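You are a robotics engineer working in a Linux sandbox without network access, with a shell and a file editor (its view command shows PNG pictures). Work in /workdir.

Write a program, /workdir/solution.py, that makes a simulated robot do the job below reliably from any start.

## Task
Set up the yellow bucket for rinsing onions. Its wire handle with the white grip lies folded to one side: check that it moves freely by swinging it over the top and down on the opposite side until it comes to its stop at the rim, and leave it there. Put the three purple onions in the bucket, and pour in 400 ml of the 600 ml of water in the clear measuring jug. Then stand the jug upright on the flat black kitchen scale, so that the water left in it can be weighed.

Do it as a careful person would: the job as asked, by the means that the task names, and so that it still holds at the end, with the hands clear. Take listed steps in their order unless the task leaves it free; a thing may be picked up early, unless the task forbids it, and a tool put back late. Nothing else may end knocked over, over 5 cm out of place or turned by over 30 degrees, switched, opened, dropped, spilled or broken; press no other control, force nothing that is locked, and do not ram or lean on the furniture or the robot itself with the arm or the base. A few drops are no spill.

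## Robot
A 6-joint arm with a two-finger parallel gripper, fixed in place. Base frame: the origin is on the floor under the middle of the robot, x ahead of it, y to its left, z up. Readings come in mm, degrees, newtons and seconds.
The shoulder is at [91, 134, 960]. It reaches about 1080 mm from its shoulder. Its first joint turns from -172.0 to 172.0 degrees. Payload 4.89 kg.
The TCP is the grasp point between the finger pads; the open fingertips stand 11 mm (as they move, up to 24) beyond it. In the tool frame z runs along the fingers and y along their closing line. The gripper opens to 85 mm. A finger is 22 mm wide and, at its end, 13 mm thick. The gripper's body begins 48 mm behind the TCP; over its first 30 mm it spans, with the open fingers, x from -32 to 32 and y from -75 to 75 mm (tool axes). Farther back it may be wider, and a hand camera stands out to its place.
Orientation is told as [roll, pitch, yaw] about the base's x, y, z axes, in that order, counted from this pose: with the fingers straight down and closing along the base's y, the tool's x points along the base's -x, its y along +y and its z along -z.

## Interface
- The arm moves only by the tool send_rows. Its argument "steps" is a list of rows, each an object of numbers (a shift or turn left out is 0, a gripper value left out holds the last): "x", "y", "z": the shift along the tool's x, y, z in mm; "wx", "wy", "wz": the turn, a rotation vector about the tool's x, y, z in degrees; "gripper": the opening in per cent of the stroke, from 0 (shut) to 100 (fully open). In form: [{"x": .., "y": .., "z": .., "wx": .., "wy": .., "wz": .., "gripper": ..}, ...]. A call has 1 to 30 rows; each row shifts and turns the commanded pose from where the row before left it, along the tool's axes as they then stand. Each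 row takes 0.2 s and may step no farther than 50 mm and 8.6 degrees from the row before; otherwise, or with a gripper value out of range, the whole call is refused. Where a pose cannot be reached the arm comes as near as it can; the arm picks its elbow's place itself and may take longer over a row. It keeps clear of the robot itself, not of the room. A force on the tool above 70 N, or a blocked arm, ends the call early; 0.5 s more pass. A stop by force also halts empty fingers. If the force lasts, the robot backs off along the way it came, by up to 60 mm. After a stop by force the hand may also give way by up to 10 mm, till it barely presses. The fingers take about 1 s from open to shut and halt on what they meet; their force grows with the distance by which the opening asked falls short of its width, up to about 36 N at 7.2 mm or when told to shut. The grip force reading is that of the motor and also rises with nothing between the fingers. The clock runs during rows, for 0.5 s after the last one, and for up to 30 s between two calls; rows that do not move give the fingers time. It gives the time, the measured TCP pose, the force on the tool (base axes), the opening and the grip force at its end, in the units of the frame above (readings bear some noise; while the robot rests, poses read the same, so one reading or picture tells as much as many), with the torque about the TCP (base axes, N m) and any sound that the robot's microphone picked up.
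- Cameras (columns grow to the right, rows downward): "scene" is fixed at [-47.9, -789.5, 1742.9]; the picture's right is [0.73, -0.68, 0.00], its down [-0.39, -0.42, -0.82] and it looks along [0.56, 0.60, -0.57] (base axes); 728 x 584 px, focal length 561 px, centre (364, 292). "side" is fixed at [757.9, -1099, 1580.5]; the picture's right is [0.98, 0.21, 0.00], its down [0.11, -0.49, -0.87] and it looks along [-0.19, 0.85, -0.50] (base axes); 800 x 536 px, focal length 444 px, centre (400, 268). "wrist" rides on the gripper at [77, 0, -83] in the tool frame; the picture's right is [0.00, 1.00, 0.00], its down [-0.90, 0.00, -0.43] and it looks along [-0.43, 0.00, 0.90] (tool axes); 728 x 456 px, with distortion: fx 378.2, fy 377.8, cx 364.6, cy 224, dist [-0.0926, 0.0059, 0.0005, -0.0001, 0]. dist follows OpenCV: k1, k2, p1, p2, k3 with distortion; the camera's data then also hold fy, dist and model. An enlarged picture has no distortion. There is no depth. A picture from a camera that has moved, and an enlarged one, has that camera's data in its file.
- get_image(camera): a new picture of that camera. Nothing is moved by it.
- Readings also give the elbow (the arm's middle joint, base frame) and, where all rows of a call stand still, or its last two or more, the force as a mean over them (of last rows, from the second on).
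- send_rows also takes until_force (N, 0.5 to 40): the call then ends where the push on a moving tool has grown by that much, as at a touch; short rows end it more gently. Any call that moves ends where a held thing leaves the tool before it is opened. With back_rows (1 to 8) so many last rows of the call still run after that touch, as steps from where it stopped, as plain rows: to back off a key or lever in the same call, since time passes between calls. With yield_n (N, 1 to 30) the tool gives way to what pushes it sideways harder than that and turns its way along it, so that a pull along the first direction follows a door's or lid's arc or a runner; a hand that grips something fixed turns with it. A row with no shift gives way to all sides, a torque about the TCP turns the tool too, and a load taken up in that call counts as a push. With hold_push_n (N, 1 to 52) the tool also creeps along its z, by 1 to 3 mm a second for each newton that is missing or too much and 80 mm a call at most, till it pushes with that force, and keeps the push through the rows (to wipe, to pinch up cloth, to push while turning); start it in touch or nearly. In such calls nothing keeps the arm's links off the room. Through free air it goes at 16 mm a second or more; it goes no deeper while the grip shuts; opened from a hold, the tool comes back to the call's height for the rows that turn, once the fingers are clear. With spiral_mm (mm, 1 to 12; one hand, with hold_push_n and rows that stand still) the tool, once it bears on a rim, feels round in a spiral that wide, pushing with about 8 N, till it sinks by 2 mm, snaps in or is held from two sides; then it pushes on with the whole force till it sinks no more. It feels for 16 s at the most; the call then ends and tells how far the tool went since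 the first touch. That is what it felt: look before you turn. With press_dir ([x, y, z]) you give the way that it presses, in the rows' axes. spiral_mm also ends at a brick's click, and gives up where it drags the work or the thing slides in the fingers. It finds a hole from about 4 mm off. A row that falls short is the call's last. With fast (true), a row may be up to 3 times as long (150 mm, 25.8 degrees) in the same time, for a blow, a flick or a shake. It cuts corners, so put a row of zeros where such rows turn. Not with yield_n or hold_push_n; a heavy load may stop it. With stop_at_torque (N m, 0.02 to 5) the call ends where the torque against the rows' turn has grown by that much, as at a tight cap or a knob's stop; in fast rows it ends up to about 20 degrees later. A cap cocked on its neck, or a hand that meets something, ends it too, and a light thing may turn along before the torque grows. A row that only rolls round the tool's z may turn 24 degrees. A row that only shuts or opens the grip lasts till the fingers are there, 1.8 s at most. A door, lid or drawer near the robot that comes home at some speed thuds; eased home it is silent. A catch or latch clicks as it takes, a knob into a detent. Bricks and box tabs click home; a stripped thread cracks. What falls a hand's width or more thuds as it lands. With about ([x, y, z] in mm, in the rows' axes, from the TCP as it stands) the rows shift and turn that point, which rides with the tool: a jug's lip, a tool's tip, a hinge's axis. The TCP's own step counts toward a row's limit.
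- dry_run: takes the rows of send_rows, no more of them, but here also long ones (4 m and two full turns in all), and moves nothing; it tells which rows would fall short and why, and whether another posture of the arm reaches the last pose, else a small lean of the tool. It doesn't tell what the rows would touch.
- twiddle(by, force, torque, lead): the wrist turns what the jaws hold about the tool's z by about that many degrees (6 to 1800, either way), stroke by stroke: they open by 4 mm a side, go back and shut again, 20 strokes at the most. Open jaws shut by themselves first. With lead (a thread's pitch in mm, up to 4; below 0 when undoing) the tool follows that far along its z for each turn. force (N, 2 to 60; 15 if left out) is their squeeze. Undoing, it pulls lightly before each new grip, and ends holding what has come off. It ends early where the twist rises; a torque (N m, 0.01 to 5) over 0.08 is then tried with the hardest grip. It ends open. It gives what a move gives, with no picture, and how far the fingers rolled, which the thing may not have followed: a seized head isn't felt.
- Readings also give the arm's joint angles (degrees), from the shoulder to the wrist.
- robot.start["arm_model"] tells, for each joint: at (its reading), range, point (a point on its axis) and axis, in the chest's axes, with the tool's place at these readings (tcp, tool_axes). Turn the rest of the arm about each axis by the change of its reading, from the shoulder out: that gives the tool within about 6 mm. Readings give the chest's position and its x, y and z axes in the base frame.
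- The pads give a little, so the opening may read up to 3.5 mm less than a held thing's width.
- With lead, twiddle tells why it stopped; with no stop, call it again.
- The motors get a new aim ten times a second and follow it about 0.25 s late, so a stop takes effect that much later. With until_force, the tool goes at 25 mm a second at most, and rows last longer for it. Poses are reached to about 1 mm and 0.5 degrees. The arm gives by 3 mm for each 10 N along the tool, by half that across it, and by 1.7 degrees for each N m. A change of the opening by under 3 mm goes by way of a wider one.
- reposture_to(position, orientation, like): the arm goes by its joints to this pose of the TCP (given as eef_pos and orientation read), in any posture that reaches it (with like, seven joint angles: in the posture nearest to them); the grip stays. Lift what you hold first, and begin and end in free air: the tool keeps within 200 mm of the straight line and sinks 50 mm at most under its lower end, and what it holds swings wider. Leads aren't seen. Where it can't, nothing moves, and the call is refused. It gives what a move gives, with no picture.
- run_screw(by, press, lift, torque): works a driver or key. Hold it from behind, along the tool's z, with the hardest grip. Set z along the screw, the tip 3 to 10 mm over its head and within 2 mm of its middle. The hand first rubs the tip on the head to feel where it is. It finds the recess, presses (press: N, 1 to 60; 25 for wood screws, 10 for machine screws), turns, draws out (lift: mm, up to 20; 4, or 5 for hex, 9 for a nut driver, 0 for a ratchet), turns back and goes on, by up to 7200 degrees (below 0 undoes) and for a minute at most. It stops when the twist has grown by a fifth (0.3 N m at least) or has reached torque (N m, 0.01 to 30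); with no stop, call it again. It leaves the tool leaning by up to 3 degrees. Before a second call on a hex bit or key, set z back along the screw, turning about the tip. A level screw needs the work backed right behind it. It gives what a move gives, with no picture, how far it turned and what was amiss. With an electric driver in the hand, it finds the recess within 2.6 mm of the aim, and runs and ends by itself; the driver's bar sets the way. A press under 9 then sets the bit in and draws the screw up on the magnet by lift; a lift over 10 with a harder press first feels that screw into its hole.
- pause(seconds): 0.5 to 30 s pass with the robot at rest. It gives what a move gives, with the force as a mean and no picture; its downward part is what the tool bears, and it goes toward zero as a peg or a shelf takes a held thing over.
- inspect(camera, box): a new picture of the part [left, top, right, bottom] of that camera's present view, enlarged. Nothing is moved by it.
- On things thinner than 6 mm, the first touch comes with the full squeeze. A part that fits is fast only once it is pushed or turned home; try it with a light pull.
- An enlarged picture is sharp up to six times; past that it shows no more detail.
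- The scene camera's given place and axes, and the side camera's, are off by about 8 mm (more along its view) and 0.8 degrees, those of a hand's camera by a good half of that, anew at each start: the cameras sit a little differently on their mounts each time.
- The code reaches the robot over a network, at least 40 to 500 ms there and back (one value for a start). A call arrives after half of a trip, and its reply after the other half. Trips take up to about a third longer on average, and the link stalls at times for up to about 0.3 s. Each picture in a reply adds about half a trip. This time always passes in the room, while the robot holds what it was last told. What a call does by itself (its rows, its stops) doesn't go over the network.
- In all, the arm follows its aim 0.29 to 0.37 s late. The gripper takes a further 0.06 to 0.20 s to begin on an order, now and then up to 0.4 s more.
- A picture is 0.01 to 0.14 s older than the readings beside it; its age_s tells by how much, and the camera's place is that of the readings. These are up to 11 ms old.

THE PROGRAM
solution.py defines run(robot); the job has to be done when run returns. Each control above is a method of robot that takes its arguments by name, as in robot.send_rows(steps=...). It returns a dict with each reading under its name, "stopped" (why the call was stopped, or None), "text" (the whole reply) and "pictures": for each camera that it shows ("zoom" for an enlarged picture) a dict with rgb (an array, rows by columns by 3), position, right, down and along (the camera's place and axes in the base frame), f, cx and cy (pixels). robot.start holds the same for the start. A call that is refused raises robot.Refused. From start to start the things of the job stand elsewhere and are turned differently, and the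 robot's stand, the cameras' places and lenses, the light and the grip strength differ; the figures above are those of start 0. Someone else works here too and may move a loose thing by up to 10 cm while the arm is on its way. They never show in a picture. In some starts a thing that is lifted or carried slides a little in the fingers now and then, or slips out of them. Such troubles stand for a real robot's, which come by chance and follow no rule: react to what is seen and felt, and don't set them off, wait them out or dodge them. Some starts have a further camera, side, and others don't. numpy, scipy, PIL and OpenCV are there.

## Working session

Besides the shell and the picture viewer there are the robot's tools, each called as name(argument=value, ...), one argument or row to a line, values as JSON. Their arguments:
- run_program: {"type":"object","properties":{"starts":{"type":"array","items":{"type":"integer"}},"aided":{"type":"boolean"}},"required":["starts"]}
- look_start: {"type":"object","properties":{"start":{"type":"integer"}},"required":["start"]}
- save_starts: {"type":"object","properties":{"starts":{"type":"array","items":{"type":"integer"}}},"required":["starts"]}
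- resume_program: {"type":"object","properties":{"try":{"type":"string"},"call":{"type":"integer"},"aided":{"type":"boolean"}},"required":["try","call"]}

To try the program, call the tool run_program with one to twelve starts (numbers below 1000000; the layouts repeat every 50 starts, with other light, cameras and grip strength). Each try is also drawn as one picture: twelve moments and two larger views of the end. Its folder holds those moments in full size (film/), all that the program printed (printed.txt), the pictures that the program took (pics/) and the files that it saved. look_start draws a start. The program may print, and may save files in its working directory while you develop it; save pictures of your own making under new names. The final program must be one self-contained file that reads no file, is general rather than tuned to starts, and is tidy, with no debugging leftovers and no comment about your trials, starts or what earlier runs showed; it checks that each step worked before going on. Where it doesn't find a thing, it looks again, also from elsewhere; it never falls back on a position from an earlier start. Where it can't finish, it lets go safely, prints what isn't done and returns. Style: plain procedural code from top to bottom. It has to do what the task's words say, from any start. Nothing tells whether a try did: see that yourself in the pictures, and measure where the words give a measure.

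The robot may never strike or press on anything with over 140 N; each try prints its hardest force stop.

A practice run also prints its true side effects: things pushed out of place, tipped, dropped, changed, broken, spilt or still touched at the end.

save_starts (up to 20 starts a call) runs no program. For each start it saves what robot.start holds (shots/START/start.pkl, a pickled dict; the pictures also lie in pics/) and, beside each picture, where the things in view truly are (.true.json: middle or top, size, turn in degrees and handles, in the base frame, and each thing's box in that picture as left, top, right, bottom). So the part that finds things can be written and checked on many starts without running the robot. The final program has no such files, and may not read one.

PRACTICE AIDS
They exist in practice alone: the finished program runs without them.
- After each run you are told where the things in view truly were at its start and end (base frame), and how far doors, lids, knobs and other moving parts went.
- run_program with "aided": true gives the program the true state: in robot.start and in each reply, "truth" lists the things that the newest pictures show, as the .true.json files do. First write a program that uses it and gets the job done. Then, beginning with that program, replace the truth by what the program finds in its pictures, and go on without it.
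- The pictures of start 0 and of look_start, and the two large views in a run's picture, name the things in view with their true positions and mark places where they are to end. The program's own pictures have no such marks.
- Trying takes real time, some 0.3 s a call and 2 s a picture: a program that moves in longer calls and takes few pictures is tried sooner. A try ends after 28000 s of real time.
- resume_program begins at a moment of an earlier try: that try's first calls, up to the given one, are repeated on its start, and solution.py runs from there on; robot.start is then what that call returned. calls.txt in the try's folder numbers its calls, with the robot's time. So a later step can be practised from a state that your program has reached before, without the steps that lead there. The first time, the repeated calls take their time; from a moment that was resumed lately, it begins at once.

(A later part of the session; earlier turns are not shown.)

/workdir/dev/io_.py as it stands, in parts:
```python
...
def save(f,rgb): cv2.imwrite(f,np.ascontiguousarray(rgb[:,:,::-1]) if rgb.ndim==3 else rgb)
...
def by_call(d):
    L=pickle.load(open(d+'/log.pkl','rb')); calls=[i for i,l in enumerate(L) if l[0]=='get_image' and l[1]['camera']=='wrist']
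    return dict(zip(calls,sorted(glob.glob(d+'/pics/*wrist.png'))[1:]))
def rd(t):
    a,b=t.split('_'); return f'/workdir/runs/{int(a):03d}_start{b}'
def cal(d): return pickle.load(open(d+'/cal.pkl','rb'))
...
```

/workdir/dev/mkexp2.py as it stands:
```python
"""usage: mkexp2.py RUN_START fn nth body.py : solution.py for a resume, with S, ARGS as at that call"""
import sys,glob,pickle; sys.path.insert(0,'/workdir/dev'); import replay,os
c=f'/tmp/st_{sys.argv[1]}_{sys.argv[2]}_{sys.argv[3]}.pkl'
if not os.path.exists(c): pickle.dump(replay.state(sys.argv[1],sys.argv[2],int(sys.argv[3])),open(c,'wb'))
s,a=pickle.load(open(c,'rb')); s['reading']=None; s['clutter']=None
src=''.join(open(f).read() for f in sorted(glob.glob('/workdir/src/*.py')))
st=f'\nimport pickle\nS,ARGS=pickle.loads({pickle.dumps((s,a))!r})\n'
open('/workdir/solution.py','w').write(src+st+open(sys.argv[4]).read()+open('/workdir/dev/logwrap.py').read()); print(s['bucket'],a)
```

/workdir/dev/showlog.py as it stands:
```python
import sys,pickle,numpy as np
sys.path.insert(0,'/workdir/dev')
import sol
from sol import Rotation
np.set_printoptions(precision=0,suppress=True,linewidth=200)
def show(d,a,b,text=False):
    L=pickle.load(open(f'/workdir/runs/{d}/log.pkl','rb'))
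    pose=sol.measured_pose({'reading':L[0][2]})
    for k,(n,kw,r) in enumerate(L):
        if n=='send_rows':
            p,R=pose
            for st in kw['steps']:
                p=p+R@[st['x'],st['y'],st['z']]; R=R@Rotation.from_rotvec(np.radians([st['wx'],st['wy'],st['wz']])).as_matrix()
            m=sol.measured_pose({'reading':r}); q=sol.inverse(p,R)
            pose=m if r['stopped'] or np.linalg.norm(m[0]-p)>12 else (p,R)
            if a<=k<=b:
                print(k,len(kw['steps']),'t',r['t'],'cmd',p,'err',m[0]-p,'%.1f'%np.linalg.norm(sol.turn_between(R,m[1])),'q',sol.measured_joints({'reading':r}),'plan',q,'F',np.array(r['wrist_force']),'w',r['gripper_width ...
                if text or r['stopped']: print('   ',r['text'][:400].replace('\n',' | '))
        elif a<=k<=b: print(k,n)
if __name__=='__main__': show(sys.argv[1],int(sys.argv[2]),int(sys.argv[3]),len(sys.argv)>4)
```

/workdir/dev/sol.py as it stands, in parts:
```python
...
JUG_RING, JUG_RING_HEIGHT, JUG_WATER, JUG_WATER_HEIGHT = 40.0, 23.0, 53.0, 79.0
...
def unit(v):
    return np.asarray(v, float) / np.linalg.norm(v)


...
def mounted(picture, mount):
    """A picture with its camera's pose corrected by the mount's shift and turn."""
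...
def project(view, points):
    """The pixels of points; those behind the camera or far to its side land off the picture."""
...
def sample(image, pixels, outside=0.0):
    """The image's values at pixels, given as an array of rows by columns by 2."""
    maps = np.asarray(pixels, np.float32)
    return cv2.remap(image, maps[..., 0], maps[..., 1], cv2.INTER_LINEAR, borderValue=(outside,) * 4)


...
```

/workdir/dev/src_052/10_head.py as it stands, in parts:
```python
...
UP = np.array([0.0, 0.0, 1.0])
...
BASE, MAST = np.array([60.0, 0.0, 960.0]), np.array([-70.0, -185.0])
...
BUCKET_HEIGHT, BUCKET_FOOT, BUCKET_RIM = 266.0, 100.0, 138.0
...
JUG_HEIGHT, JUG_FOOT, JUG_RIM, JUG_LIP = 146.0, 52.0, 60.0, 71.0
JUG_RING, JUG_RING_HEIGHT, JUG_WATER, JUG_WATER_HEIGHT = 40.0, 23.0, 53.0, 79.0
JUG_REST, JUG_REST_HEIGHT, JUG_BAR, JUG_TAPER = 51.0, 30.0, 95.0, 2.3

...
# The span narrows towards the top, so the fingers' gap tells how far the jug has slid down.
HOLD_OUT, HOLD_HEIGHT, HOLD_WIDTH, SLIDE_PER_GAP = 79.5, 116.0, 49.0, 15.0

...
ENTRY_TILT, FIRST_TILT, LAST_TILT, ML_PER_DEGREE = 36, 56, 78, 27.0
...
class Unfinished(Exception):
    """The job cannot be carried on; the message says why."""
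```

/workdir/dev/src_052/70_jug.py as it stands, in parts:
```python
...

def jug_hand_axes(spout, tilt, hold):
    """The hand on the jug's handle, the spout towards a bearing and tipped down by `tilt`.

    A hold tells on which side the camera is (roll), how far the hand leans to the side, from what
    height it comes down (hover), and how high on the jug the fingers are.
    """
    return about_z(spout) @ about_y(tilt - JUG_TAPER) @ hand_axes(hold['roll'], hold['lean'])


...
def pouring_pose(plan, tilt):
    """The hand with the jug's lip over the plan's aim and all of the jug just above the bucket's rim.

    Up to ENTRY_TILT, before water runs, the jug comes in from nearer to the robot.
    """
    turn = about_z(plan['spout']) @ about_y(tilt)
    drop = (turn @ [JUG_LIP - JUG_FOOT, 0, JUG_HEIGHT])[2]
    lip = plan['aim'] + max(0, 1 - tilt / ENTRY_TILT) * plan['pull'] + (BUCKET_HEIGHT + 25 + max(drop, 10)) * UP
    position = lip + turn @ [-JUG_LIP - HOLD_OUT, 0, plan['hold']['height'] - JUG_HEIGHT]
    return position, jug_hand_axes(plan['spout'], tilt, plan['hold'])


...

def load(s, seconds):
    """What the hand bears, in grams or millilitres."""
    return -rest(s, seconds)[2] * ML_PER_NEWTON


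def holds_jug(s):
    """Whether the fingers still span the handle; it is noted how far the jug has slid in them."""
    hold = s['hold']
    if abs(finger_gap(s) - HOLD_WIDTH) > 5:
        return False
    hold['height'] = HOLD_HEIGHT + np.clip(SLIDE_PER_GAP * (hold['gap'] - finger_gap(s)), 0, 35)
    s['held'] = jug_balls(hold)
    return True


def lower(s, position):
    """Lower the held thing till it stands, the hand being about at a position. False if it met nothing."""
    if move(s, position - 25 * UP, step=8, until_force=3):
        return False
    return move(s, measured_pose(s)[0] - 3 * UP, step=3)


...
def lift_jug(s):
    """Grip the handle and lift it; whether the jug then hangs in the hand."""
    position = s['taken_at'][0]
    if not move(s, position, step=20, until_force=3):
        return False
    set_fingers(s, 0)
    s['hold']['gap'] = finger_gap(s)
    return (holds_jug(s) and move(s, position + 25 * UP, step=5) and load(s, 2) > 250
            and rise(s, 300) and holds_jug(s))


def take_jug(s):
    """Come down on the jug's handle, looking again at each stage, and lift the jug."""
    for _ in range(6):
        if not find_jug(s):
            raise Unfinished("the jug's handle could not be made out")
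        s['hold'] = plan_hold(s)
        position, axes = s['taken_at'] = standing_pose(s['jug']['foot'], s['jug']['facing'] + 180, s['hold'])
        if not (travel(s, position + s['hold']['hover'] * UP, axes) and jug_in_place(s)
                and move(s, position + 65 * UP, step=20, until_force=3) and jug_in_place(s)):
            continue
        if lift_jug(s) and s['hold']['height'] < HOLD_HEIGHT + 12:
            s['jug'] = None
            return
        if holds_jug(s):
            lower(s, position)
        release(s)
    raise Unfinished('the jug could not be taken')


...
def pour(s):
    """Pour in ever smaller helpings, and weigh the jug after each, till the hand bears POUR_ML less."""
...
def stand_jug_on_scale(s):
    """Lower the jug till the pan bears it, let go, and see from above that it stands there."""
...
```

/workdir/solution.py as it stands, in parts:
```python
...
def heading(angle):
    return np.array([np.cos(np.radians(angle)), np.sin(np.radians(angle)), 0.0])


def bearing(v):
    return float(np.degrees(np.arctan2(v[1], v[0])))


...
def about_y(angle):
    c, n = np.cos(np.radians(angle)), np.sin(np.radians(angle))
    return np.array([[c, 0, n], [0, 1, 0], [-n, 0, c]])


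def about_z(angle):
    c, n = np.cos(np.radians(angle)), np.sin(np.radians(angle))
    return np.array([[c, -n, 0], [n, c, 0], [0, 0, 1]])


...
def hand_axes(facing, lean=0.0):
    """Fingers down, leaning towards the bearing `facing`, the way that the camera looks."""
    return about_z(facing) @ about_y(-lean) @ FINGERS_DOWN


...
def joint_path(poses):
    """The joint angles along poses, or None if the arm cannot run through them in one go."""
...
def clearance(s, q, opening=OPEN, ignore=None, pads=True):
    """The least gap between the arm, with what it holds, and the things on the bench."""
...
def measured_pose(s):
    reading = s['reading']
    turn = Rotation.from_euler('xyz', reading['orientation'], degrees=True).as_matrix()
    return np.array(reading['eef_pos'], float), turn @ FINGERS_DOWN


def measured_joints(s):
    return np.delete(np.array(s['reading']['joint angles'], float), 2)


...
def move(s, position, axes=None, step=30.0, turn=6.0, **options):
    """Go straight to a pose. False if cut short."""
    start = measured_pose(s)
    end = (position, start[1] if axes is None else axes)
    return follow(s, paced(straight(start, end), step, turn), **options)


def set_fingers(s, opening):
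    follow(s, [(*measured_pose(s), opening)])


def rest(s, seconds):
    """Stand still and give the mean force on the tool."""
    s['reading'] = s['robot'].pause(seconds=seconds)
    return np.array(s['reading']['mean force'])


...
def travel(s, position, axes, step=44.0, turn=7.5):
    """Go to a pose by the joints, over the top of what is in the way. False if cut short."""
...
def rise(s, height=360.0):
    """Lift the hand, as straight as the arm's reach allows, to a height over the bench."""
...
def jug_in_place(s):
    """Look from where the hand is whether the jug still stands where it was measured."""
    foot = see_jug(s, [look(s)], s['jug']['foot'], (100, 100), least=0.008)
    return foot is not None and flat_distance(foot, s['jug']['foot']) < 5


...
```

```bash
cd /workdir && python3 - <<'E'
import re
p='src/70_jug.py'; t=open(p).read()
a=t.index('def jug_hand_axes'); b=t.index('def load(')
t=t[:a]+'''def jug_hand_axes(front, tilt, hold):
    """The hand on the jug's wall, the wall opposite facing a bearing and tipped down by `tilt`.

    A hold tells how far round from the handle the fingers are (side), on which side the camera is
    (roll), how far the hand leans to the side, and from what height it comes down (hover).
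    """
    return about_z(front) @ about_y(tilt - JUG_TAPER) @ hand_axes(hold['roll'], hold['lean'])


def standing_pose(foot, front, hold):
    """The hand on the wall of the upright jug whose foot is at a place."""
    return foot - HOLD_OUT * heading(front) + hold['height'] * UP, jug_hand_axes(front, 0, hold)


def taking_pose(jug, hold):
    return standing_pose(jug['foot'], jug['facing'] + 180 + hold['side'], hold)


def pouring_pose(plan, tilt):
    """The hand with the jug's lip over the plan's aim and all of the jug above the bucket's rim.

    Up to ENTRY_TILT, before water runs, the jug comes in from nearer to the robot.
    """
    hold, turn = plan['hold'], about_z(plan['front']) @ about_y(tilt)
    drop = (turn @ [JUG_RIM - JUG_FOOT, 0, JUG_HEIGHT])[2]
    lip = plan['aim'] + max(0, 1 - tilt / ENTRY_TILT) * plan['pull'] + (BUCKET_HEIGHT + 35 + max(drop, 10)) * UP
    position = lip + turn @ ([-HOLD_OUT, 0, hold['height'] - JUG_HEIGHT] - JUG_LIP * heading(-hold['side']))
    return position, jug_hand_axes(plan['front'], tilt, hold)


def jug_balls(hold):
    """Balls in the tool frame that stand for the held jug."""
    rings = [(out, angle, height, 20) for angle in range(0, 360, 45) for out, height in ((34, 18), (38, 72), (42, 128))]
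    balls = np.array([(*(out * heading(angle - hold['side']) + height * UP), radius) for out, angle, height, radius
                      in rings + [(JUG_LIP - 15, 0, JUG_HEIGHT - 12, 16), (JUG_BAR, 180, 40, 16)]])
    position, axes = standing_pose(np.zeros(3), 0, hold)
    return np.column_stack([(balls[:, :3] - position) @ axes, balls[:, 3]])


def plan_pour(s, hold):
    """Where to hold the lip, and towards which bearing to tip the jug, so that the arm can do it; or None."""
    foot, roll, best = s['bucket']['foot'], measured_joints(s)[5], (np.inf, None)
    inwards = -heading(bearing(foot - BASE))
    for short, front, pull in itertools.product((0, 30, 60), range(-180, 180, 10), range(0, 241, 40)):
        plan = {'aim': foot + short * inwards - 10 * heading(front), 'pull': pull * inwards, 'front': front, 'hold': hold}
        path = joint_path(pouring_pose(plan, tilt) for tilt in range(0, LAST_TILT + 1, 6))
        if path is None:
            continue
        cost = np.abs(path[:, 4] - 90).max() + abs(path[0, 5] - roll) / 8 + pull / 10 + short
        cost += 3 * max(0, 25 - path[:, 2].min())
        if cost < best[0] and min(clearance(s, q, 0, ignore=s['jug']) for q in path) > 5:
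            best = (cost, plan)
    return best[1]


def plan_standing(s, foot, hold):
    """The pose that stands the jug at a place with the hand on the robot's side of it, or None."""
    for turn in sorted(range(-135, 136, 15), key=abs):
        position, axes = standing_pose(foot, bearing(foot - BASE) + turn, hold)
        path = joint_path([(position + height * UP, axes) for height in (0, 60, 120)])
        if path is not None and np.abs(path[:, 5]).max() < 150:
            return position, axes
    return None


def plan_hold(s):
    """How to take the jug so that the hand has room, and can pour and reach the scale."""
    for hover, lean, roll, side in itertools.product((120, 70), (0, 8, -8), (90, -90), (HOLD_SIDE, -HOLD_SIDE)):
        hold = {'side': side, 'lean': lean, 'roll': roll, 'hover': hover, 'height': HOLD_HEIGHT}
        position, axes = taking_pose(s['jug'], hold)
        path = joint_path([(position + height * UP, axes) for height in (0, 60, hover)])
        if (path is not None and min(clearance(s, q, ignore=s['jug']) for q in path) > 8
                and plan_standing(s, s['pan'], hold) and plan_pour(s, hold)):
            return hold
    raise Unfinished('the jug is out of reach')


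'''+t[b:]
t=t.replace("plan['spout']","plan['front']").replace('HOLD_WIDTH) > 5:\n            carry','0) > 5:\n            carry')
t=t.replace("standing_pose(s['jug']['foot'], s['jug']['facing'] + 180, s['hold'])","taking_pose(s['jug'], s['hold'])")
a=t.index('def holds_jug'); b=t.index('def lower(')
t=t[:a]+'''def holds_jug(s):
    """Whether the hand still bears the jug."""
    s['held'] = jug_balls(s['hold']) if load(s, 1) > 150 else None
    return s['held'] is not None


'''+t[b:]
t=t.replace("""    return (holds_jug(s) and move(s, position + 25 * UP, step=5) and load(s, 2) > 250
            and rise(s, 300) and holds_jug(s))""","""    return move(s, position + 25 * UP, step=5) and holds_jug(s) and rise(s, 300) and holds_jug(s)""")
open(p,'w').write(t)
p='src/10_head.py'; t=open(p).read()
t=t.replace('95.0, 2.3','95.0, 3.0').replace('HOLD_OUT, HOLD_HEIGHT, HOLD_WIDTH, SLIDE_PER_GAP = 79.5, 116.0, 49.0, 15.0','HOLD_OUT, HOLD_HEIGHT, HOLD_SIDE = 56.5, 114.0, 32.0')
open(p,'w').write(t)
E
cat > dev/b_pinch.py <<'E'

def rep(s, tag):
    f = rest(s, 2); r = s['reading']
    print(tag, 't', r['t'], 'pos', r['eef_pos'], 'F', f, 'T', r['wrist_torque'], 'gap', r['gripper_width'], r['gripper_force'], flush=True)
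def snap(s):
    rb = s['robot']; rb.get_image(camera='wrist')
    if 'side' in s['cams']:
        c = s['cams']['side']; p = measured_pose(s)[0] - 30 * UP - c['position']
        u = c['cx'] + c['f'] * (p @ c['right']) / (p @ c['along']); v = c['cy'] + c['f'] * (p @ c['down']) / (p @ c['along'])
        rb.inspect(camera='side', box=[int(u - 60), int(max(v - 45, 0)), int(u + 60), int(v + 45)])
def run(robot):
    s = S; s['robot'] = robot; s['reading'] = robot.start; rest(s, 0.5)
    s['cams'] = {'side': robot.get_image(camera='side')['pictures']['side']}
    s['hold'] = plan_hold(s); print(s['hold'])
    position, axes = s['taken_at'] = taking_pose(s['jug'], s['hold'])
    print(travel(s, position + s['hold']['hover'] * UP, axes), jug_in_place(s), move(s, position + 65 * UP, step=20, until_force=3), jug_in_place(s))
    print(move(s, position, step=20, until_force=3)); rep(s, 'down')
    set_fingers(s, 0); rep(s, 'shut'); snap(s)
    print(move(s, position + 25 * UP, step=5)); rep(s, 'up25'); snap(s)
    print(holds_jug(s), rise(s, 300)); rep(s, 'risen'); snap(s)
    if not holds_jug(s): return
    s['jug'] = None
    _tip = tip_jug
    def tip(s, plan, last, turn):
        r = _tip(s, plan, last, turn); print('tilt', last, r, s['reading']['wrist_torque'], s['reading']['gripper_width'])
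        if turn != 1.5: snap(s)
        return r
    globals()['tip_jug'] = tip
    print(pour(s)); rep(s, 'poured')
    stand_jug_on_scale(s)
E
python3 dev/mkexp2.py 054_523 plan_hold 1 dev/b_pinch.py && python3 -m pyflakes solution.py; python3 -c "import ast;ast.parse(open('solution.py').read())"; grep -n HOLD_WIDTH src/*.py; sed -n 103,108p runs/054_start523/calls.txt
```

```text
{'foot': array([628.85018815, 263.63191016, 897.89796446]), 'spout': np.float64(66.87700338758158), 'facing': np.float64(66.87700338758158)} ()
103 236.5 s send_rows
104 237.6 s pause
105 237.6 s get_image
106 246.3 s send_rows
107 247.3 s pause
108 247.4 s get_image
python3.13: No module named pyflakes
```

resume_program(
  try="054_start523",
  call=105,
)

```text
start 523: the program crashed; ended at 291 s after 27 calls; force stops 0; side effects: bucket was pushed out of place; jug is still touched; picture: runs/056_start523/film.png
truly, at the start (base frame, mm): bucket handle middle [682.0, 390.0, 1138.0], turned to -93.0 degrees (shut 93.0, open -93.0); red onion middle [608.0, -123.0, 932.0], turned 155.0 degrees; bucket middle [627.0, 269.0, 1032.0], turned -24.0 degrees; red onion middle [644.0, -4.0, 931.0], turned 153.0 degrees; red onion middle [842.0, -123.0, 926.0], turned 4.0 degrees; measuring jug middle [633.0, -272.0, 972.0], turned -157.0 degrees; kitchen scale pan top [662.0, -500.0, 918.0], turned -90.0 degrees
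truly, at the end (base frame, mm): bucket handle middle [538.0, 334.0, 1138.0], turned to 93.0 degrees (shut 93.0, open -93.0); red onion middle [659.0, 394.0, 936.0], turned 163.0 degrees; bucket middle [651.0, 403.0, 1032.0], turned -59.0 degrees; red onion middle [724.0, 391.0, 929.0], turned 45.0 degrees; red onion middle [665.0, 332.0, 930.0], turned 65.0 degrees; measuring jug middle [543.0, 265.0, 1219.0], turned 54.0 degrees; kitchen scale pan top [662.0, -500.0, 918.0], turned -90.0 degrees
truly, parts that move: bucket handle turns from 93 (shut) to -93 (open) degrees: -93 at the start, -93 to 93 on the way, 93 at the end; kitchen scale tare button slides from 0 (shut) to 2 (open) mm: -0 at the start, -0 to -0 on the way, -0 at the end; spray bottle trigger turns from 0 (shut) to 20 (open) degrees: -0 at the start, -0 to -0 on the way, -0 at the end; left packing bench drawer slides from 0 (shut) to 415 (open) mm: 0 at the start, 0 to 0 on the way, 0 at the end
{'side': -32.0, 'lean': 0, 'roll': 90, 'hover': 120, 'height': 114.0}
True True True True
True
down t 255.7 pos [591.1, -258.1, 1013.6] F [-0.06  0.03 -0.12] T [-0.01, 0.02, -0.03] gap 85.1 0.1
shut t 260.5 pos [591.1, -258.0, 1013.7] F [-0.16  0.27  0.33] T [0.05, -0.22, 0.1] gap 4.0 39.8
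True
up25 t 265.4 pos [589.3, -256.2, 1034.1] F [ 0.09  0.05 -7.24] T [0.09, 0.37, 0.02] gap 4.0 39.3
True True
risen t 272.9 pos [591.7, -254.7, 1200.6] F [ 0.04  0.01 -7.34] T [0.08, 0.34, 0.01] gap 3.6 38.7
Traceback (most recent call last):
  File "solution.py", line 1617, in run
    try: _run(w)
         ~~~~^^^
  File "solution.py", line 1579, in run
    print(pour(s)); rep(s, 'poured')
          ~~~~^^^
  File "solution.py", line 1453, in pour
    plan = bring_jug_to_bucket(s)
  File "solution.py", line 1596, in g
    t = _time.process_time(); r = f(*a, **k); w = _W[0]
                                  ~^^^^^^^^^
  File "solution.py", line 1427, in bring_jug_to_bucket
    foot, _ = sight_past_jug(s, see_bucket, *pouring_pose(plan, 0))
              ~~~~~~~~~~~~~~^^^^^^^^^^^^^^^^^^^^^^^^^^^^^^^^^^^^^^^
  File "solution.py", line 1596, in g
    t = _time.process_time(); r = f(*a, **k); w = _W[0]
                                  ~^^^^^^^^^
  File "solution.py", line 1415, in sight_past_jug
    carry_jug(s, position, about_z(turn) @ axes)
    ~~~~~~~~~^^^^^^^^^^^^^^^^^^^^^^^^^^^^^^^^^^^
  File "solution.py", line 1596, in g
    t = _time.process_time(); r = f(*a, **k); w = _W[0]
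                                  ~^^^^^^^^^
  File "solution.py", line 1406, in carry_jug
    raise Unfinished('the jug slipped or was stopped on its way')
<run_path>.Unfinished: the jug slipped or was stopped on its way
```

```bash
cd /workdir && cat runs/056_start523/notes.txt; ls runs/056_start523/pics | tail -24; python3 dev/showlog.py 056_start523 10 30 | cut -c1-250; cat > dev/lastpics.py <<'E'
import sys,glob,os
from PIL import Image, ImageDraw
d,n=sys.argv[1],int(sys.argv[2]); fs=sorted(glob.glob(f'/workdir/runs/{d}/pics/*.png'))[-n:]
if len(sys.argv)>3: fs=[f for f in fs if sys.argv[3] in f]
W=Image.new('RGB',(1800,420*((len(fs)+2)//3)))
for i,f in enumerate(fs):
    im=Image.open(f).convert('RGB'); im.thumbnail((600,420)); ImageDraw.Draw(im).text((5,5),os.path.basename(f),fill=(255,0,0)); W.paste(im,((i%3)*600,(i//3)*420))
W.save('/workdir/m.png')
E
python3 dev/lastpics.py 056_start523 8
```

```text
   2 t=   0.0 plan_pour -> {aim:[638.2, 267.1, 897.9],pull:[-145.2, -67.3, -0.0],front:-160,hold:{side:-32.0,lean:0,roll:90,hover:120,height:114.0}}  (2.7s)
   2 t=   0.0 plan_hold -> {side:-32.0,lean:0,roll:90,hover:120,height:114.0}  (2.7s)
   5 t=   0.0 see_jug -> [646.5, -267.0, 897.9]  (0.1s)
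   5 t=   0.0 jug_in_place -> True  (0.1s)
   8 t=   0.0 see_jug -> [646.5, -267.0, 897.9]  (0.1s)
   8 t=   0.0 jug_in_place -> True  (0.1s)
  19 t= 267.2 load -> 771.7  (0.0s)
  24 t= 274.7 load -> 764.5  (0.0s)
  24 t= 274.7 plan_pour -> {aim:[638.2, 267.1, 897.9],pull:[-145.2, -67.3, -0.0],front:-160,hold:{side:-32.0,lean:0,roll:90,hover:120,height:114.0}}  (3.1s)
  26 SLOW send_rows 17 40s
  27 t= 290.9 load -> 49.9  (0.0s)
131_wrist.json
131_wrist.png
134_side.json
134_side.png
137_wrist.json
137_wrist.png
140_wrist.json
140_wrist.png
146_wrist.json
146_wrist.png
147_zoom.json
147_zoom.png
150_wrist.json
150_wrist.png
151_zoom.json
151_zoom.png
156_wrist.json
156_wrist.png
157_zoom.json
157_zoom.png
10 pause
11 1 t 257.8 cmd [ 590. -258. 1013.] err [ 2. -0.  1.] 0.3 q [ -40.   12.   96.  111.   88. -120.] plan [ -40.   12.   96.  111.   88. -121.] F [0. 0. 1.] w 4.0 None
12 pause
13 get_image
14 inspect
15 7 t 262.9 cmd [ 589. -257. 1036.] err [ 1.  1. -1.] 0.6 q [ -40.   11.   94.  108.   89. -120.] plan [ -40.   11.   94.  108.   88. -121.] F [ 0.  0. -7.] w 4.0 None
16 pause
17 get_image
18 inspect
19 pause
20 11 t 270.3 cmd [ 589. -256. 1200.] err [3. 2. 1.] 0.5 q [ -39.   10.   71.   84.   89. -120.] plan [ -40.   10.   72.   84.   88. -121.] F [-0.  1. -7.] w 3.6 None
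21 pause
22 get_image
23 inspect
24 pause
25 30 t 285.2 cmd [ 646.   52. 1314.] err [ 1. -0. -1.] 0.2 q [-8. 20. 40. 58. 90. -2.] plan [-8. 19. 40. 58. 90. -2.] F [-0.  0. -7.] w 3.2 None
26 17 t 289.3 cmd [ 583.  274. 1312.] err [4. 1. 2.] 0.5 q [15. 22. 36. 55. 91. 85.] plan [15. 21. 38. 56. 90. 84.] F [-1. -2. -0.] w 2.7 None
27 pause
```

View /workdir/m.png

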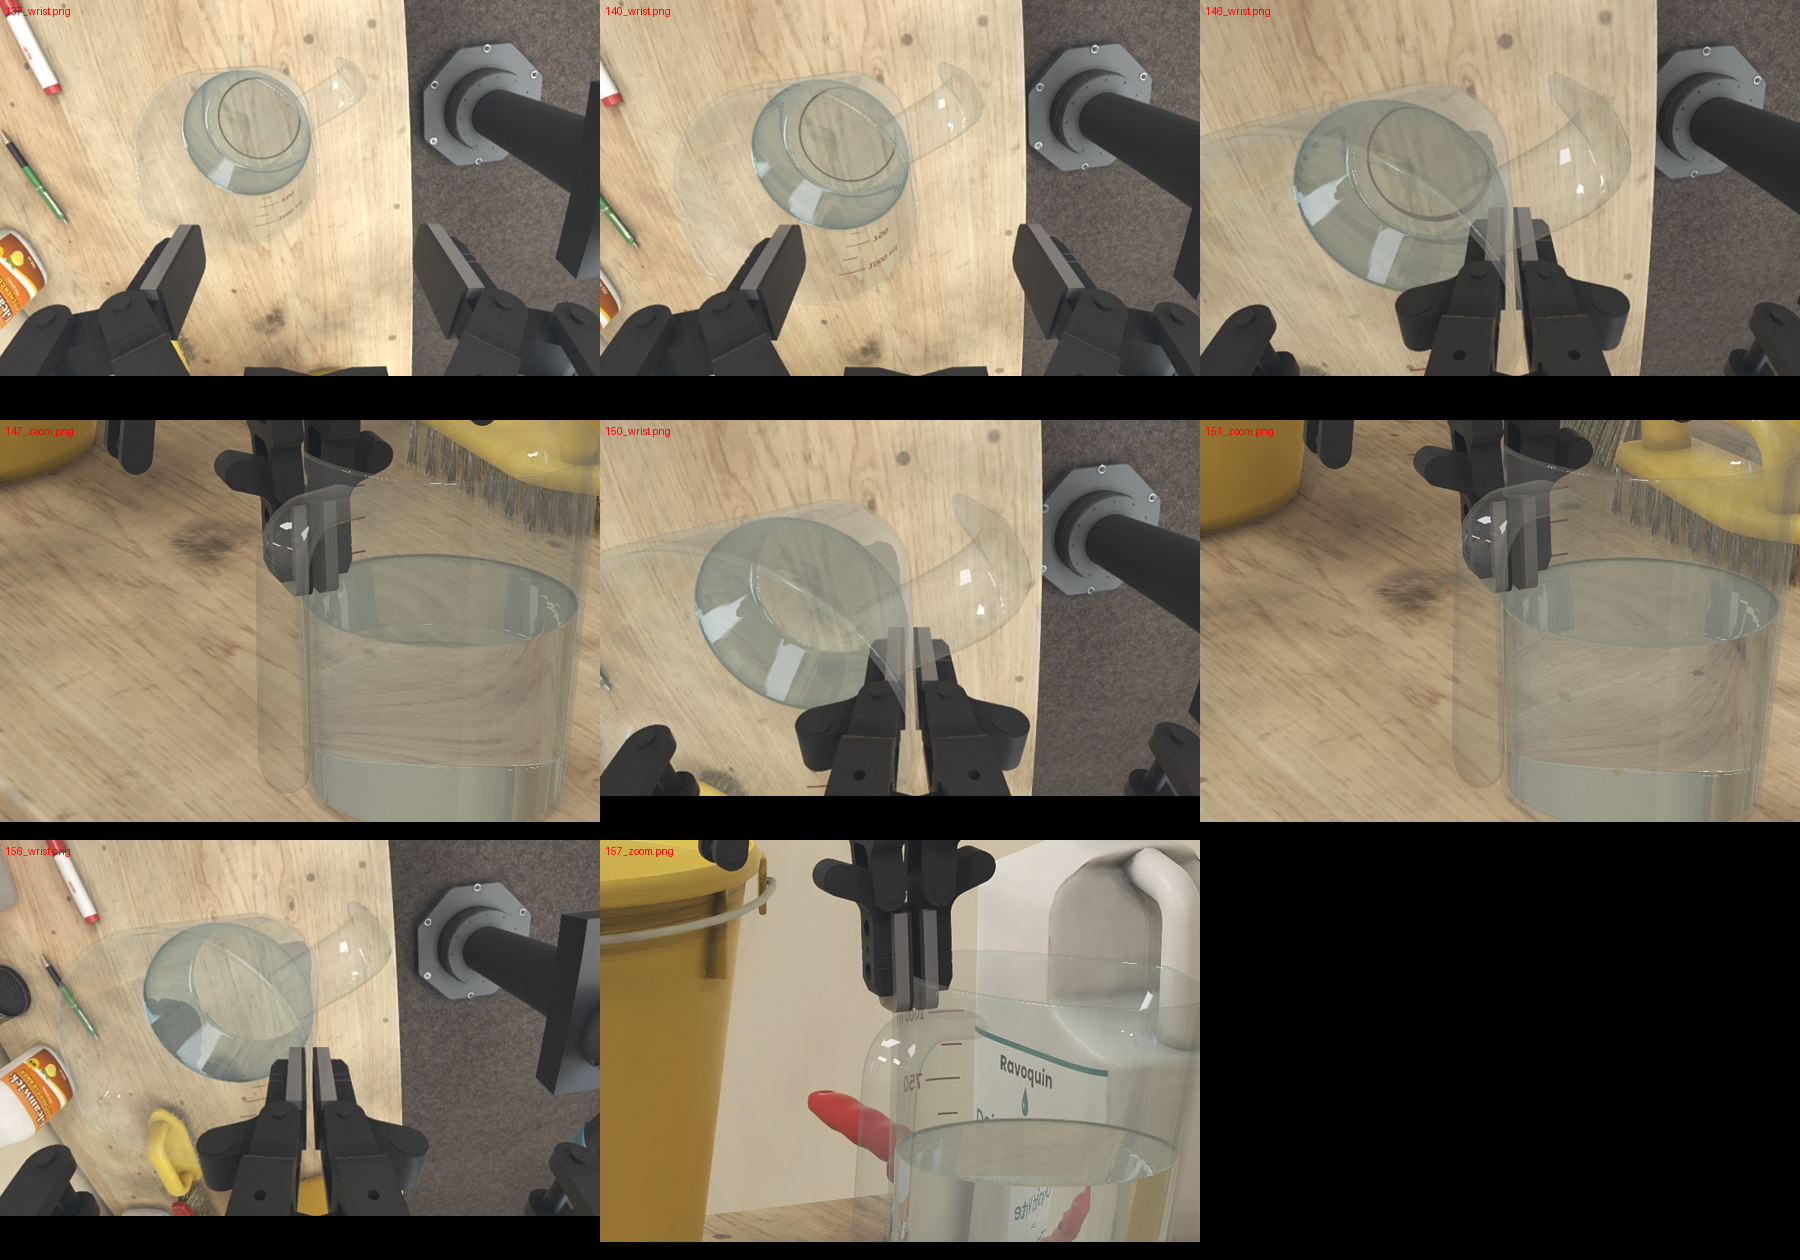

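```bash
cd /workdir && cat dev/io_.py; sed -n '/^def tints/,/^def see_jug(/p' src/3*.py src/40_things.py | grep -n "^def " ; sed -n '/^def dark_lines/,/^def see_jug(/p' src/40_things.py; cat > dev/tslide.py <<'E'
import sys,pickle,glob,numpy as np,cv2,itertools,time
sys.path.insert(0,'/workdir/dev'); import io_,sol
from sol import *
def see_slide(view, foot, cap=0.12, d=1.0, R=52.5, full=False):
    rgb = np.log(cv2.GaussianBlur(view['rgb'].astype(np.float32), (0, 0), 1.0) + 10)
    shifts = np.array(list(itertools.product(np.arange(-9, 9.1, 1.0), np.arange(-9, 9.1, 1.0), [0])))
    ring = np.array([heading(a) for a in range(0, 360, 6)])
    slides, scores = np.arange(-6, 56, 2.0), []
    for slide in slides:
        middles = foot + shifts[:, None] + (JUG_WATER_HEIGHT - slide) * UP
        inner, outer = (sample(rgb, project(view, middles + (R + k) * ring)) for k in (-d, d))
        diff = inner - outer
        blue = diff[..., 2] - diff[..., 0]
        scores.append(np.clip(blue, -cap/3, cap).mean(axis=1))
    scores = np.array(scores); i, j = np.unravel_index(scores.argmax(), scores.shape)
    prof = scores.max(axis=1)
    return slides[i], shifts[j][:2], prof[i], prof[np.abs(slides - slides[i]) > 9].max()
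if __name__=='__main__':
  for d in sorted(glob.glob('/workdir/runs/0[345]*')):
    name=d.split('/')[-1]
    if name<'038' or name[:3] in('044','055','056'): continue
    try: L=pickle.load(open(d+'/log.pkl','rb')); B=io_.by_call(d); cal=pickle.load(open(d+'/cal.pkl','rb'))
    except Exception: continue
    out=[];ref=None;prev=False;poured=False
    for k,(n,kw,r) in enumerate(L):
        g=r.get('gripper_width')
        if g is not None:
            p,R=measured_pose({'reading':r}); hold=44<g<51 and r.get('gripper_force',0)>15
            if hold and not prev and n=='send_rows' and len(kw['steps'])==1 and 1000<p[2]<1035 and k>95: ref=1
            if ref and hold and R[2,2]>-0.7: poured=True
            prev=hold; gap=g
        if n=='get_image' and ref and prev and not poured and k in B:
            view=mounted(io_.load(B[k]),cal['mount'])
            best=None
            T=[x[2] for x in L[:k] if 'wrist_torque' in x[2]][-1]['wrist_torque']; lev=np.array([T[1],-T[0],0])
            y=R[:,1]*np.sign(R[:,1]@lev); y[2]=0; y=unit(y)
            foot=p+79.5*y-116*UP
            sl,sh,a,b=see_slide(view,foot)
            out.append(f'{k}:g{gap} s{sl:.0f} ({sh@y:.0f},{sh@np.cross(UP,y)[:2]:.0f}) {a:.3f}/{b:.3f}' if 0 else f'{k}:g{gap} s{sl:.0f} ({sh@y[:2]:.0f},{sh@np.cross(UP,y)[:2]:.0f}) {a:.3f}/{b:.3f}')
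    if out: print(name,' | '.join(out))
E
time python3 dev/tslide.py
```

```text
import json,cv2,numpy as np,glob,os
def load(f):
    f=f.replace('.png','').replace('.json','')
    c=json.load(open(f+'.json'))
    for k in ('position','right','down','along','dist'):
        if k in c: c[k]=np.array(c[k],float)
    c['rgb']=cv2.imread(f+'.png')[:,:,::-1].copy()
    return c
def run_dir(n): return glob.glob(f'/workdir/runs/{n:03d}_*')[0]
def pic(n,k): return load(glob.glob(run_dir(n)+f'/pics/{k:03d}_*.png')[0])
def save(f,rgb): cv2.imwrite(f,np.ascontiguousarray(rgb[:,:,::-1]) if rgb.ndim==3 else rgb)
import pickle
def by_call(d):
    L=pickle.load(open(d+'/log.pkl','rb')); calls=[i for i,l in enumerate(L) if l[0]=='get_image' and l[1]['camera']=='wrist']
    return dict(zip(calls,sorted(glob.glob(d+'/pics/*wrist.png'))[1:]))
def rd(t):
    a,b=t.split('_'); return f'/workdir/runs/{int(a):03d}_start{b}'
def cal(d): return pickle.load(open(d+'/cal.pkl','rb'))
def V(r,c):
    import sol
    d=rd(r); s=cal(d); B=by_call(d); return s,sol.mounted(load(B[min(B,key=lambda k:abs(k-c))] if c>0 else list(B.values())[c]),s['mount'])
1:def tints(rgb, wood):
7:def is_wood(rgb, wood):
12:def wood_colour(views):
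20:def grain(view, points, wood):
29:def peak_offset(before, top, after):
33:def grain_matches(views, wood, height, reach):
54:def calibrate(s, views):
82:def yellow_mask(s, view):
89:def outline_rays(s, views):
103:def outline_misses(s, outline, middle, spout=None):
116:def agreement(misses, spread=1.5):
120:def fit_bucket(s, outline, near, spout=None):
138:def see_bucket(s, views):
157:def grip_middle(bucket, facing):
161:def see_grip(s, view, facing):
175:def see_bare_wall(s, view, facing):
183:def see_free_mouth(s, view):
194:def onion_discs(s, view, points, in_bucket=False):
220:def see_onions(s, view):
226:def see_onions_in_bucket(s, view):
231:def see_onion_at(s, view, place):
242:def on_rings(values, radius, width, step):
250:def dark_lines(view, points, step):
256:def see_jug(s, views, middle=BENCH_MIDDLE, half=BENCH_HALF, least=0.034, step=1.5):
def dark_lines(view, points, step):
    """How much each point of a level grid looks like part of a fine dark line."""
    shade = np.log(sample(view['rgb'], project(view, points)).sum(axis=2, dtype=np.float32) + 10)
    return in_sight(view, points) * np.clip(cv2.GaussianBlur(shade, (0, 0), 3 / step) - shade, -0.06, 0.06)


def see_jug(s, views, middle=BENCH_MIDDLE, half=BENCH_HALF, least=0.034, step=1.5):
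038_start300 123:g48.5 s4 (-4,-1) 0.041/0.041 | 127:g48.5 s44 (-7,-8) 0.041/0.041
038_start301 126:g48.7 s52 (-5,-1) 0.064/0.050
038_start303 119:g48.7 s46 (-6,-3) 0.051/0.047
038_start304 119:g48.7 s0 (-5,-3) 0.066/0.046
038_start306 118:g49.2 s46 (-4,-1) 0.045/0.045
038_start307 140:g48.5 s54 (-6,-3) 0.052/0.051
038_start308 137:g49.2 s0 (-2,-2) 0.053/0.045
038_start309 125:g49.3 s46 (-5,-2) 0.046/0.043
038_start310 154:g48.8 s-4 (-9,-6) 0.062/0.050
038_start311 125:g49.4 s48 (-7,-1) 0.047/0.046
038_start320 145:g48.9 s0 (-6,0) 0.046/0.045
038_start321 127:g48.6 s8 (-4,-1) 0.070/0.041
040_start323 125:g49.0 s54 (-5,-2) 0.067/0.054
040_start324 125:g48.8 s50 (-3,-2) 0.060/0.048
040_start325 118:g49.3 s-2 (-8,-4) 0.046/0.046
040_start328 150:g48.7 s10 (-5,-2) 0.051/0.039
040_start329 119:g48.9 s2 (-3,0) 0.077/0.044
040_start330 126:g49.0 s52 (-4,-2) 0.072/0.047
040_start333 125:g48.8 s54 (-3,-2) 0.050/0.045
040_start337 119:g49.0 s10 (-4,-3) 0.070/0.038 | 122:g49.0 s8 (-6,-3) 0.075/0.039
040_start348 127:g49.2 s0 (-3,-2) 0.066/0.043
040_start358 118:g48.7 s0 (-3,-2) 0.065/0.042
040_start371 120:g49.1 s2 (-4,-1) 0.070/0.042
041_start334 121:g48.8 s0 (-4,-1) 0.065/0.049
041_start335 121:g49.0 s2 (-5,-0) 0.056/0.056
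041_start339 120:g49.1 s-2 (-4,1) 0.054/0.042
041_start340 121:g49.1 s50 (-6,-1) 0.048/0.047
041_start342 122:g48.9 s2 (-2,-2) 0.052/0.043
041_start343 122:g49.1 s-4 (-8,-4) 0.066/0.046
041_start345 123:g49.0 s50 (-5,-1) 0.053/0.044
041_start347 122:g48.3 s8 (-5,-0) 0.055/0.045 | 126:g48.3 s8 (-6,-1) 0.053/0.050
041_start349 127:g48.9 s0 (-3,-2) 0.067/0.048
041_start368 120:g48.9 s0 (-2,-0) 0.055/0.043
041_start382 129:g48.9 s54 (-7,-2) 0.046/0.043
041_start398 122:g48.8 s2 (-3,-0) 0.069/0.039 | 125:g48.8 s52 (-4,-0) 0.055/0.052
043_start10 192:g48.8 s4 (-3,-1) 0.061/0.041 | 195:g48.8 s4 (-3,-0) 0.070/0.041
043_start19 191:g48.1 s6 (-5,-1) 0.058/0.038 | 194:g48.1 s8 (-3,-1) 0.087/0.046
043_start3 193:g48.8 s0 (-10,-6) 0.061/0.042 | 196:g48.8 s6 (-4,-1) 0.068/0.041
043_start32 192:g48.8 s-4 (-8,-5) 0.063/0.045 | 195:g48.8 s-2 (-8,-4) 0.051/0.046
043_start44 213:g48.8 s0 (-4,-0) 0.059/0.047 | 216:g48.8 s0 (-3,-0) 0.061/0.049
046_start444 186:g48.9 s52 (-5,-3) 0.065/0.044
052_start437 131:g49.2 s0 (-7,-4) 0.062/0.045 | 134:g49.2 s2 (-4,-0) 0.071/0.046 | 137:g49.2 s4 (-3,1) 0.068/0.047
052_start455 121:g49.0 s4 (-3,-0) 0.073/0.052
052_start458 120:g48.8 s0 (-5,-1) 0.069/0.041 | 123:g48.8 s0 (-4,-1) 0.056/0.052 | 126:g48.8 s0 (-3,-1) 0.062/0.040
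052_start462 140:g49.0 s50 (-7,-3) 0.051/0.046
052_start467 120:g48.7 s0 (-4,-0) 0.067/0.031
052_start474 131:g49.2 s48 (-6,-2) 0.065/0.044
052_start486 121:g48.4 s4 (-10,-6) 0.072/0.048 | 125:g48.4 s4 (-10,-6) 0.069/0.051
052_start487 147:g48.6 s0 (-3,-1) 0.067/0.048 | 150:g48.6 s0 (-3,-1) 0.073/0.044
052_start492 121:g48.9 s0 (-3,-0) 0.051/0.045
052_start494 121:g48.9 s0 (-3,-0) 0.058/0.051
052_start497 131:g48.7 s8 (-5,-1) 0.048/0.046
052_start499 131:g49.3 s2 (-2,-2) 0.070/0.049
054_start523 143:g47.6 s52 (-9,-6) 0.043/0.039 | 159:g47.9 s52 (-4,-1) 0.059/0.045
real	0m27.916s
user	0m26.473s
sys	0m0.669s
```

```bash
cd /workdir && python3 - <<'E'
import sys; sys.path.insert(0,'dev')
import io_,numpy as np
from PIL import Image, ImageDraw
items=[('038_301',126),('038_307',140),('040_323',125),('040_330',126),('041_340',121),('052_474',131),('054_523',143),('052_467',120),('041_382',129)]
W=Image.new('RGB',(1800,1260))
for i,(r,k) in enumerate(items):
    B=io_.by_call(io_.rd(r)); im=Image.open(B[k]).convert('RGB').crop((30,60,430,340)).resize((600,420),Image.LANCZOS)
    ImageDraw.Draw(im).text((5,5),r,fill=(255,0,0)); W.paste(im,((i%3)*600,(i//3)*420))
W.save('m.png')
E
```

```text
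(no output)
```

View /workdir/m.png

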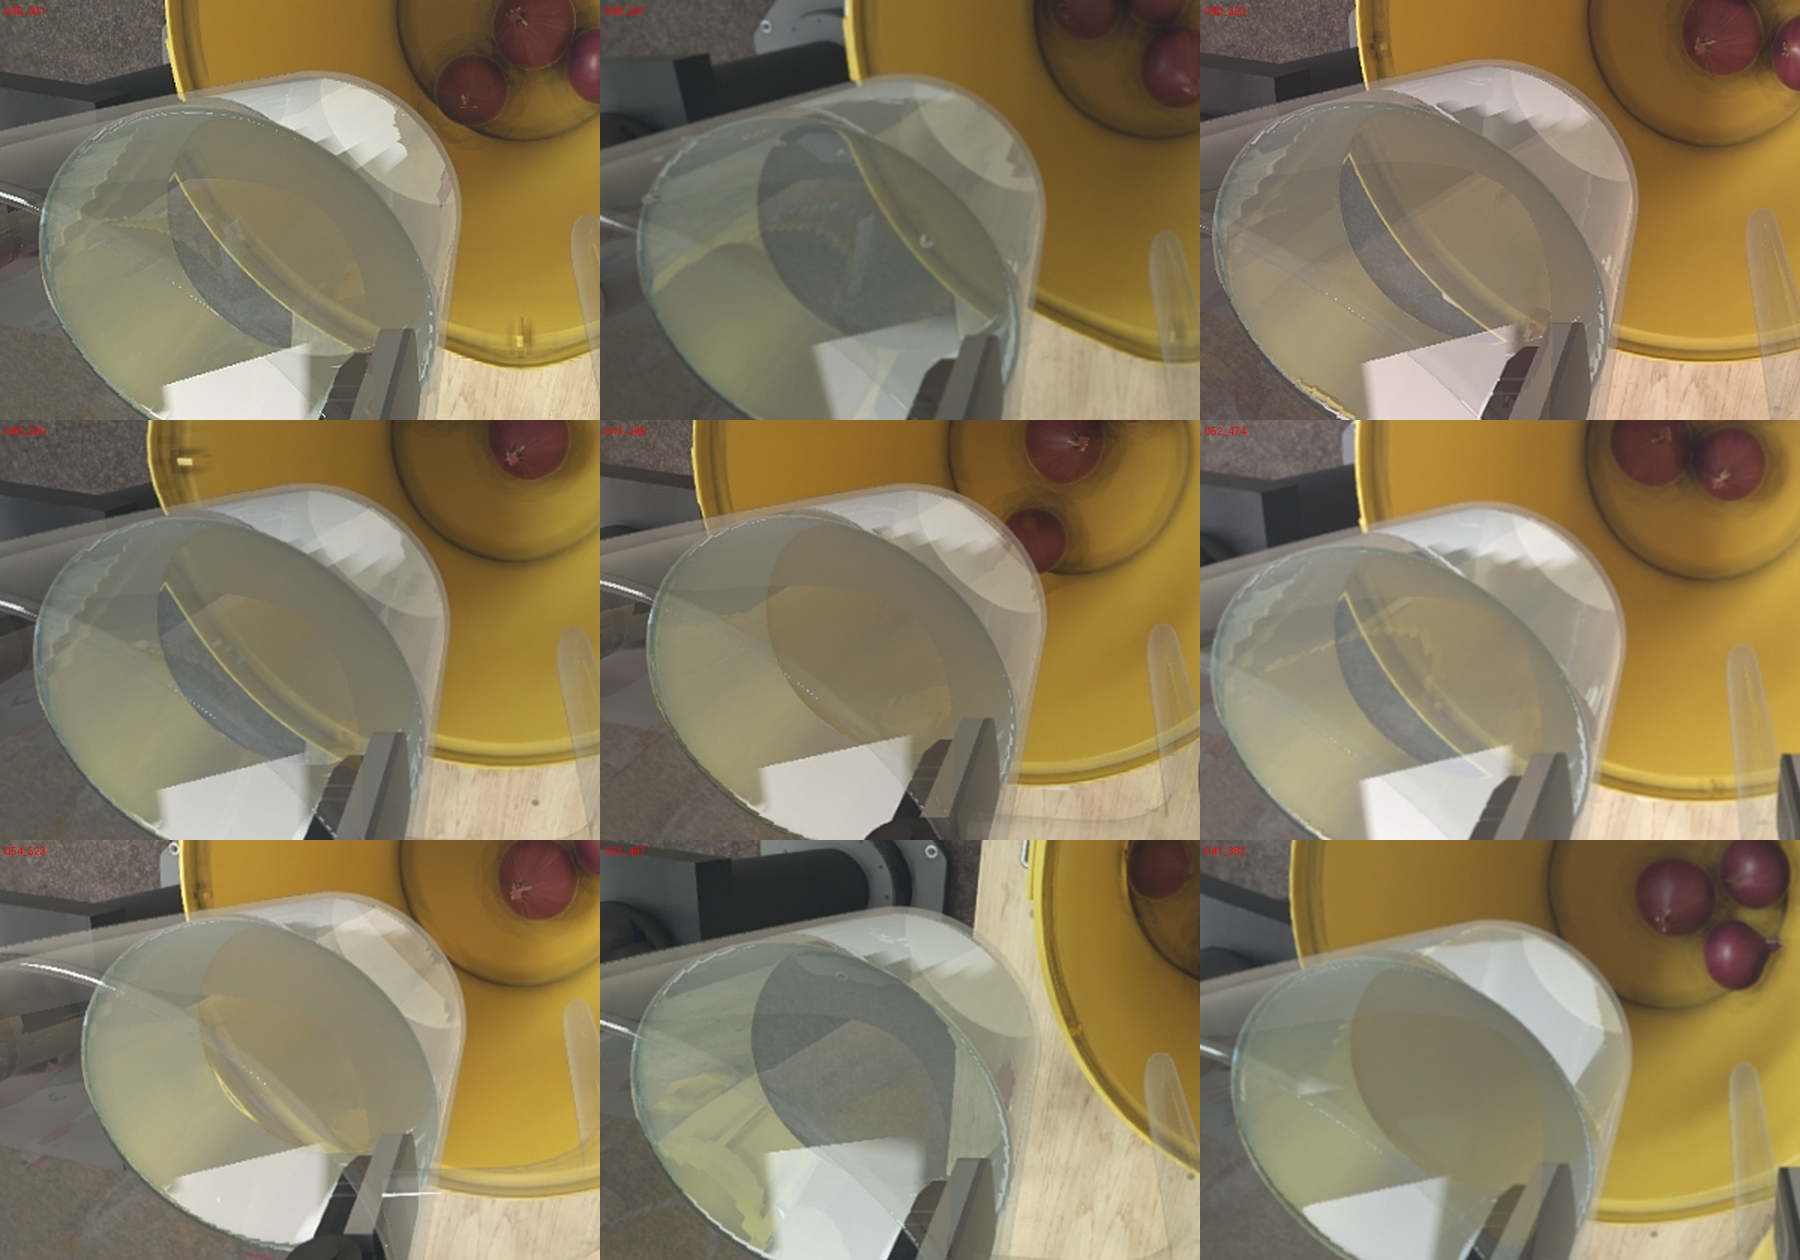

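```bash
cd /workdir && sed -i 's/blue = diff\[..., 2\] - diff\[..., 0\]/blue = diff[..., 1] - diff[..., 0]/; s/cap=0.12, d=1.0, R=52.5/cap=0.05, d=1.2, R=53/' dev/tslide.py && python3 dev/tslide.py | cut -c1-150
```

```text
038_start300 123:g48.5 s6 (-3,0) 0.035/0.018 | 127:g48.5 s6 (-3,-1) 0.036/0.019
038_start301 126:g48.7 s2 (-3,1) 0.037/0.024
038_start303 119:g48.7 s0 (-4,-0) 0.030/0.021
038_start304 119:g48.7 s2 (-3,-0) 0.033/0.018
038_start306 118:g49.2 s-2 (-3,1) 0.034/0.019
038_start307 140:g48.5 s2 (-4,-1) 0.036/0.019
038_start308 137:g49.2 s0 (-2,-1) 0.032/0.017
038_start309 125:g49.3 s2 (-2,-0) 0.032/0.021
038_start310 154:g48.8 s2 (-2,-1) 0.034/0.018
038_start311 125:g49.4 s0 (-4,1) 0.035/0.020
038_start320 145:g48.9 s2 (-4,1) 0.037/0.017
038_start321 127:g48.6 s8 (-4,-0) 0.034/0.017
040_start323 125:g49.0 s0 (-4,-0) 0.036/0.024
040_start324 125:g48.8 s0 (-2,0) 0.034/0.022
040_start325 118:g49.3 s0 (-4,1) 0.033/0.019
040_start328 150:g48.7 s10 (-5,-1) 0.031/0.018
040_start329 119:g48.9 s2 (-3,1) 0.035/0.018
040_start330 126:g49.0 s0 (-2,0) 0.035/0.027
040_start333 125:g48.8 s-2 (-4,-0) 0.034/0.018
040_start337 119:g49.0 s10 (-5,-2) 0.035/0.016 | 122:g49.0 s10 (-3,-1) 0.036/0.017
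040_start348 127:g49.2 s0 (-3,-1) 0.033/0.018
040_start358 118:g48.7 s0 (-3,-1) 0.036/0.018
040_start371 120:g49.1 s2 (-4,-0) 0.034/0.018
041_start334 121:g48.8 s0 (-3,-1) 0.033/0.021
041_start335 121:g49.0 s4 (-4,1) 0.037/0.022
041_start339 120:g49.1 s0 (-3,2) 0.039/0.017
041_start340 121:g49.1 s0 (-5,-0) 0.032/0.020
041_start342 122:g48.9 s2 (-2,0) 0.037/0.020
041_start343 122:g49.1 s0 (-3,1) 0.032/0.018
041_start345 123:g49.0 s0 (-3,0) 0.033/0.019
041_start347 122:g48.3 s10 (-4,1) 0.037/0.020 | 126:g48.3 s10 (-4,-0) 0.038/0.020
041_start349 127:g48.9 s2 (-1,0) 0.035/0.018
041_start368 120:g48.9 s0 (-2,-0) 0.035/0.017
041_start382 129:g48.9 s0 (-4,-1) 0.031/0.017
041_start398 122:g48.8 s2 (-3,-0) 0.034/0.018 | 125:g48.8 s2 (-3,1) 0.035/0.018
043_start10 192:g48.8 s4 (-3,-0) 0.034/0.018 | 195:g48.8 s6 (-2,0) 0.035/0.019
043_start19 191:g48.1 s8 (-3,-1) 0.040/0.017 | 194:g48.1 s8 (-3,-1) 0.039/0.018
043_start3 193:g48.8 s6 (-4,-1) 0.033/0.018 | 196:g48.8 s6 (-4,-0) 0.036/0.019
043_start32 192:g48.8 s0 (-4,-1) 0.028/0.019 | 195:g48.8 s0 (-4,0) 0.030/0.019
043_start44 213:g48.8 s2 (-2,0) 0.039/0.017 | 216:g48.8 s0 (-3,-0) 0.036/0.018
046_start444 186:g48.9 s0 (-2,-1) 0.032/0.024
052_start437 131:g49.2 s4 (-3,0) 0.031/0.018 | 134:g49.2 s2 (-4,-0) 0.034/0.018 | 137:g49.2 s4 (-3,1) 0.036/0.018
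052_start455 121:g49.0 s4 (-3,-0) 0.034/0.019
052_start458 120:g48.8 s2 (-3,0) 0.035/0.018 | 123:g48.8 s0 (-4,-0) 0.036/0.019 | 126:g48.8 s0 (-3,-1) 0.038/0.018
052_start462 140:g49.0 s2 (-4,-0) 0.035/0.021
052_start467 120:g48.7 s2 (-2,0) 0.039/0.016
052_start474 131:g49.2 s0 (-3,1) 0.034/0.025
052_start486 121:g48.4 s8 (-5,-1) 0.032/0.020 | 125:g48.4 s8 (-4,-1) 0.033/0.020
052_start487 147:g48.6 s0 (-3,-0) 0.032/0.019 | 150:g48.6 s2 (-1,0) 0.033/0.018
052_start492 121:g48.9 s0 (-3,-0) 0.037/0.019
052_start494 121:g48.9 s0 (-3,-0) 0.035/0.018
052_start497 131:g48.7 s10 (-4,1) 0.035/0.020
052_start499 131:g49.3 s2 (-2,-1) 0.035/0.019
054_start523 143:g47.6 s12 (-4,-1) 0.036/0.017 | 159:g47.9 s-2 (-3,-1) 0.034/0.021
```

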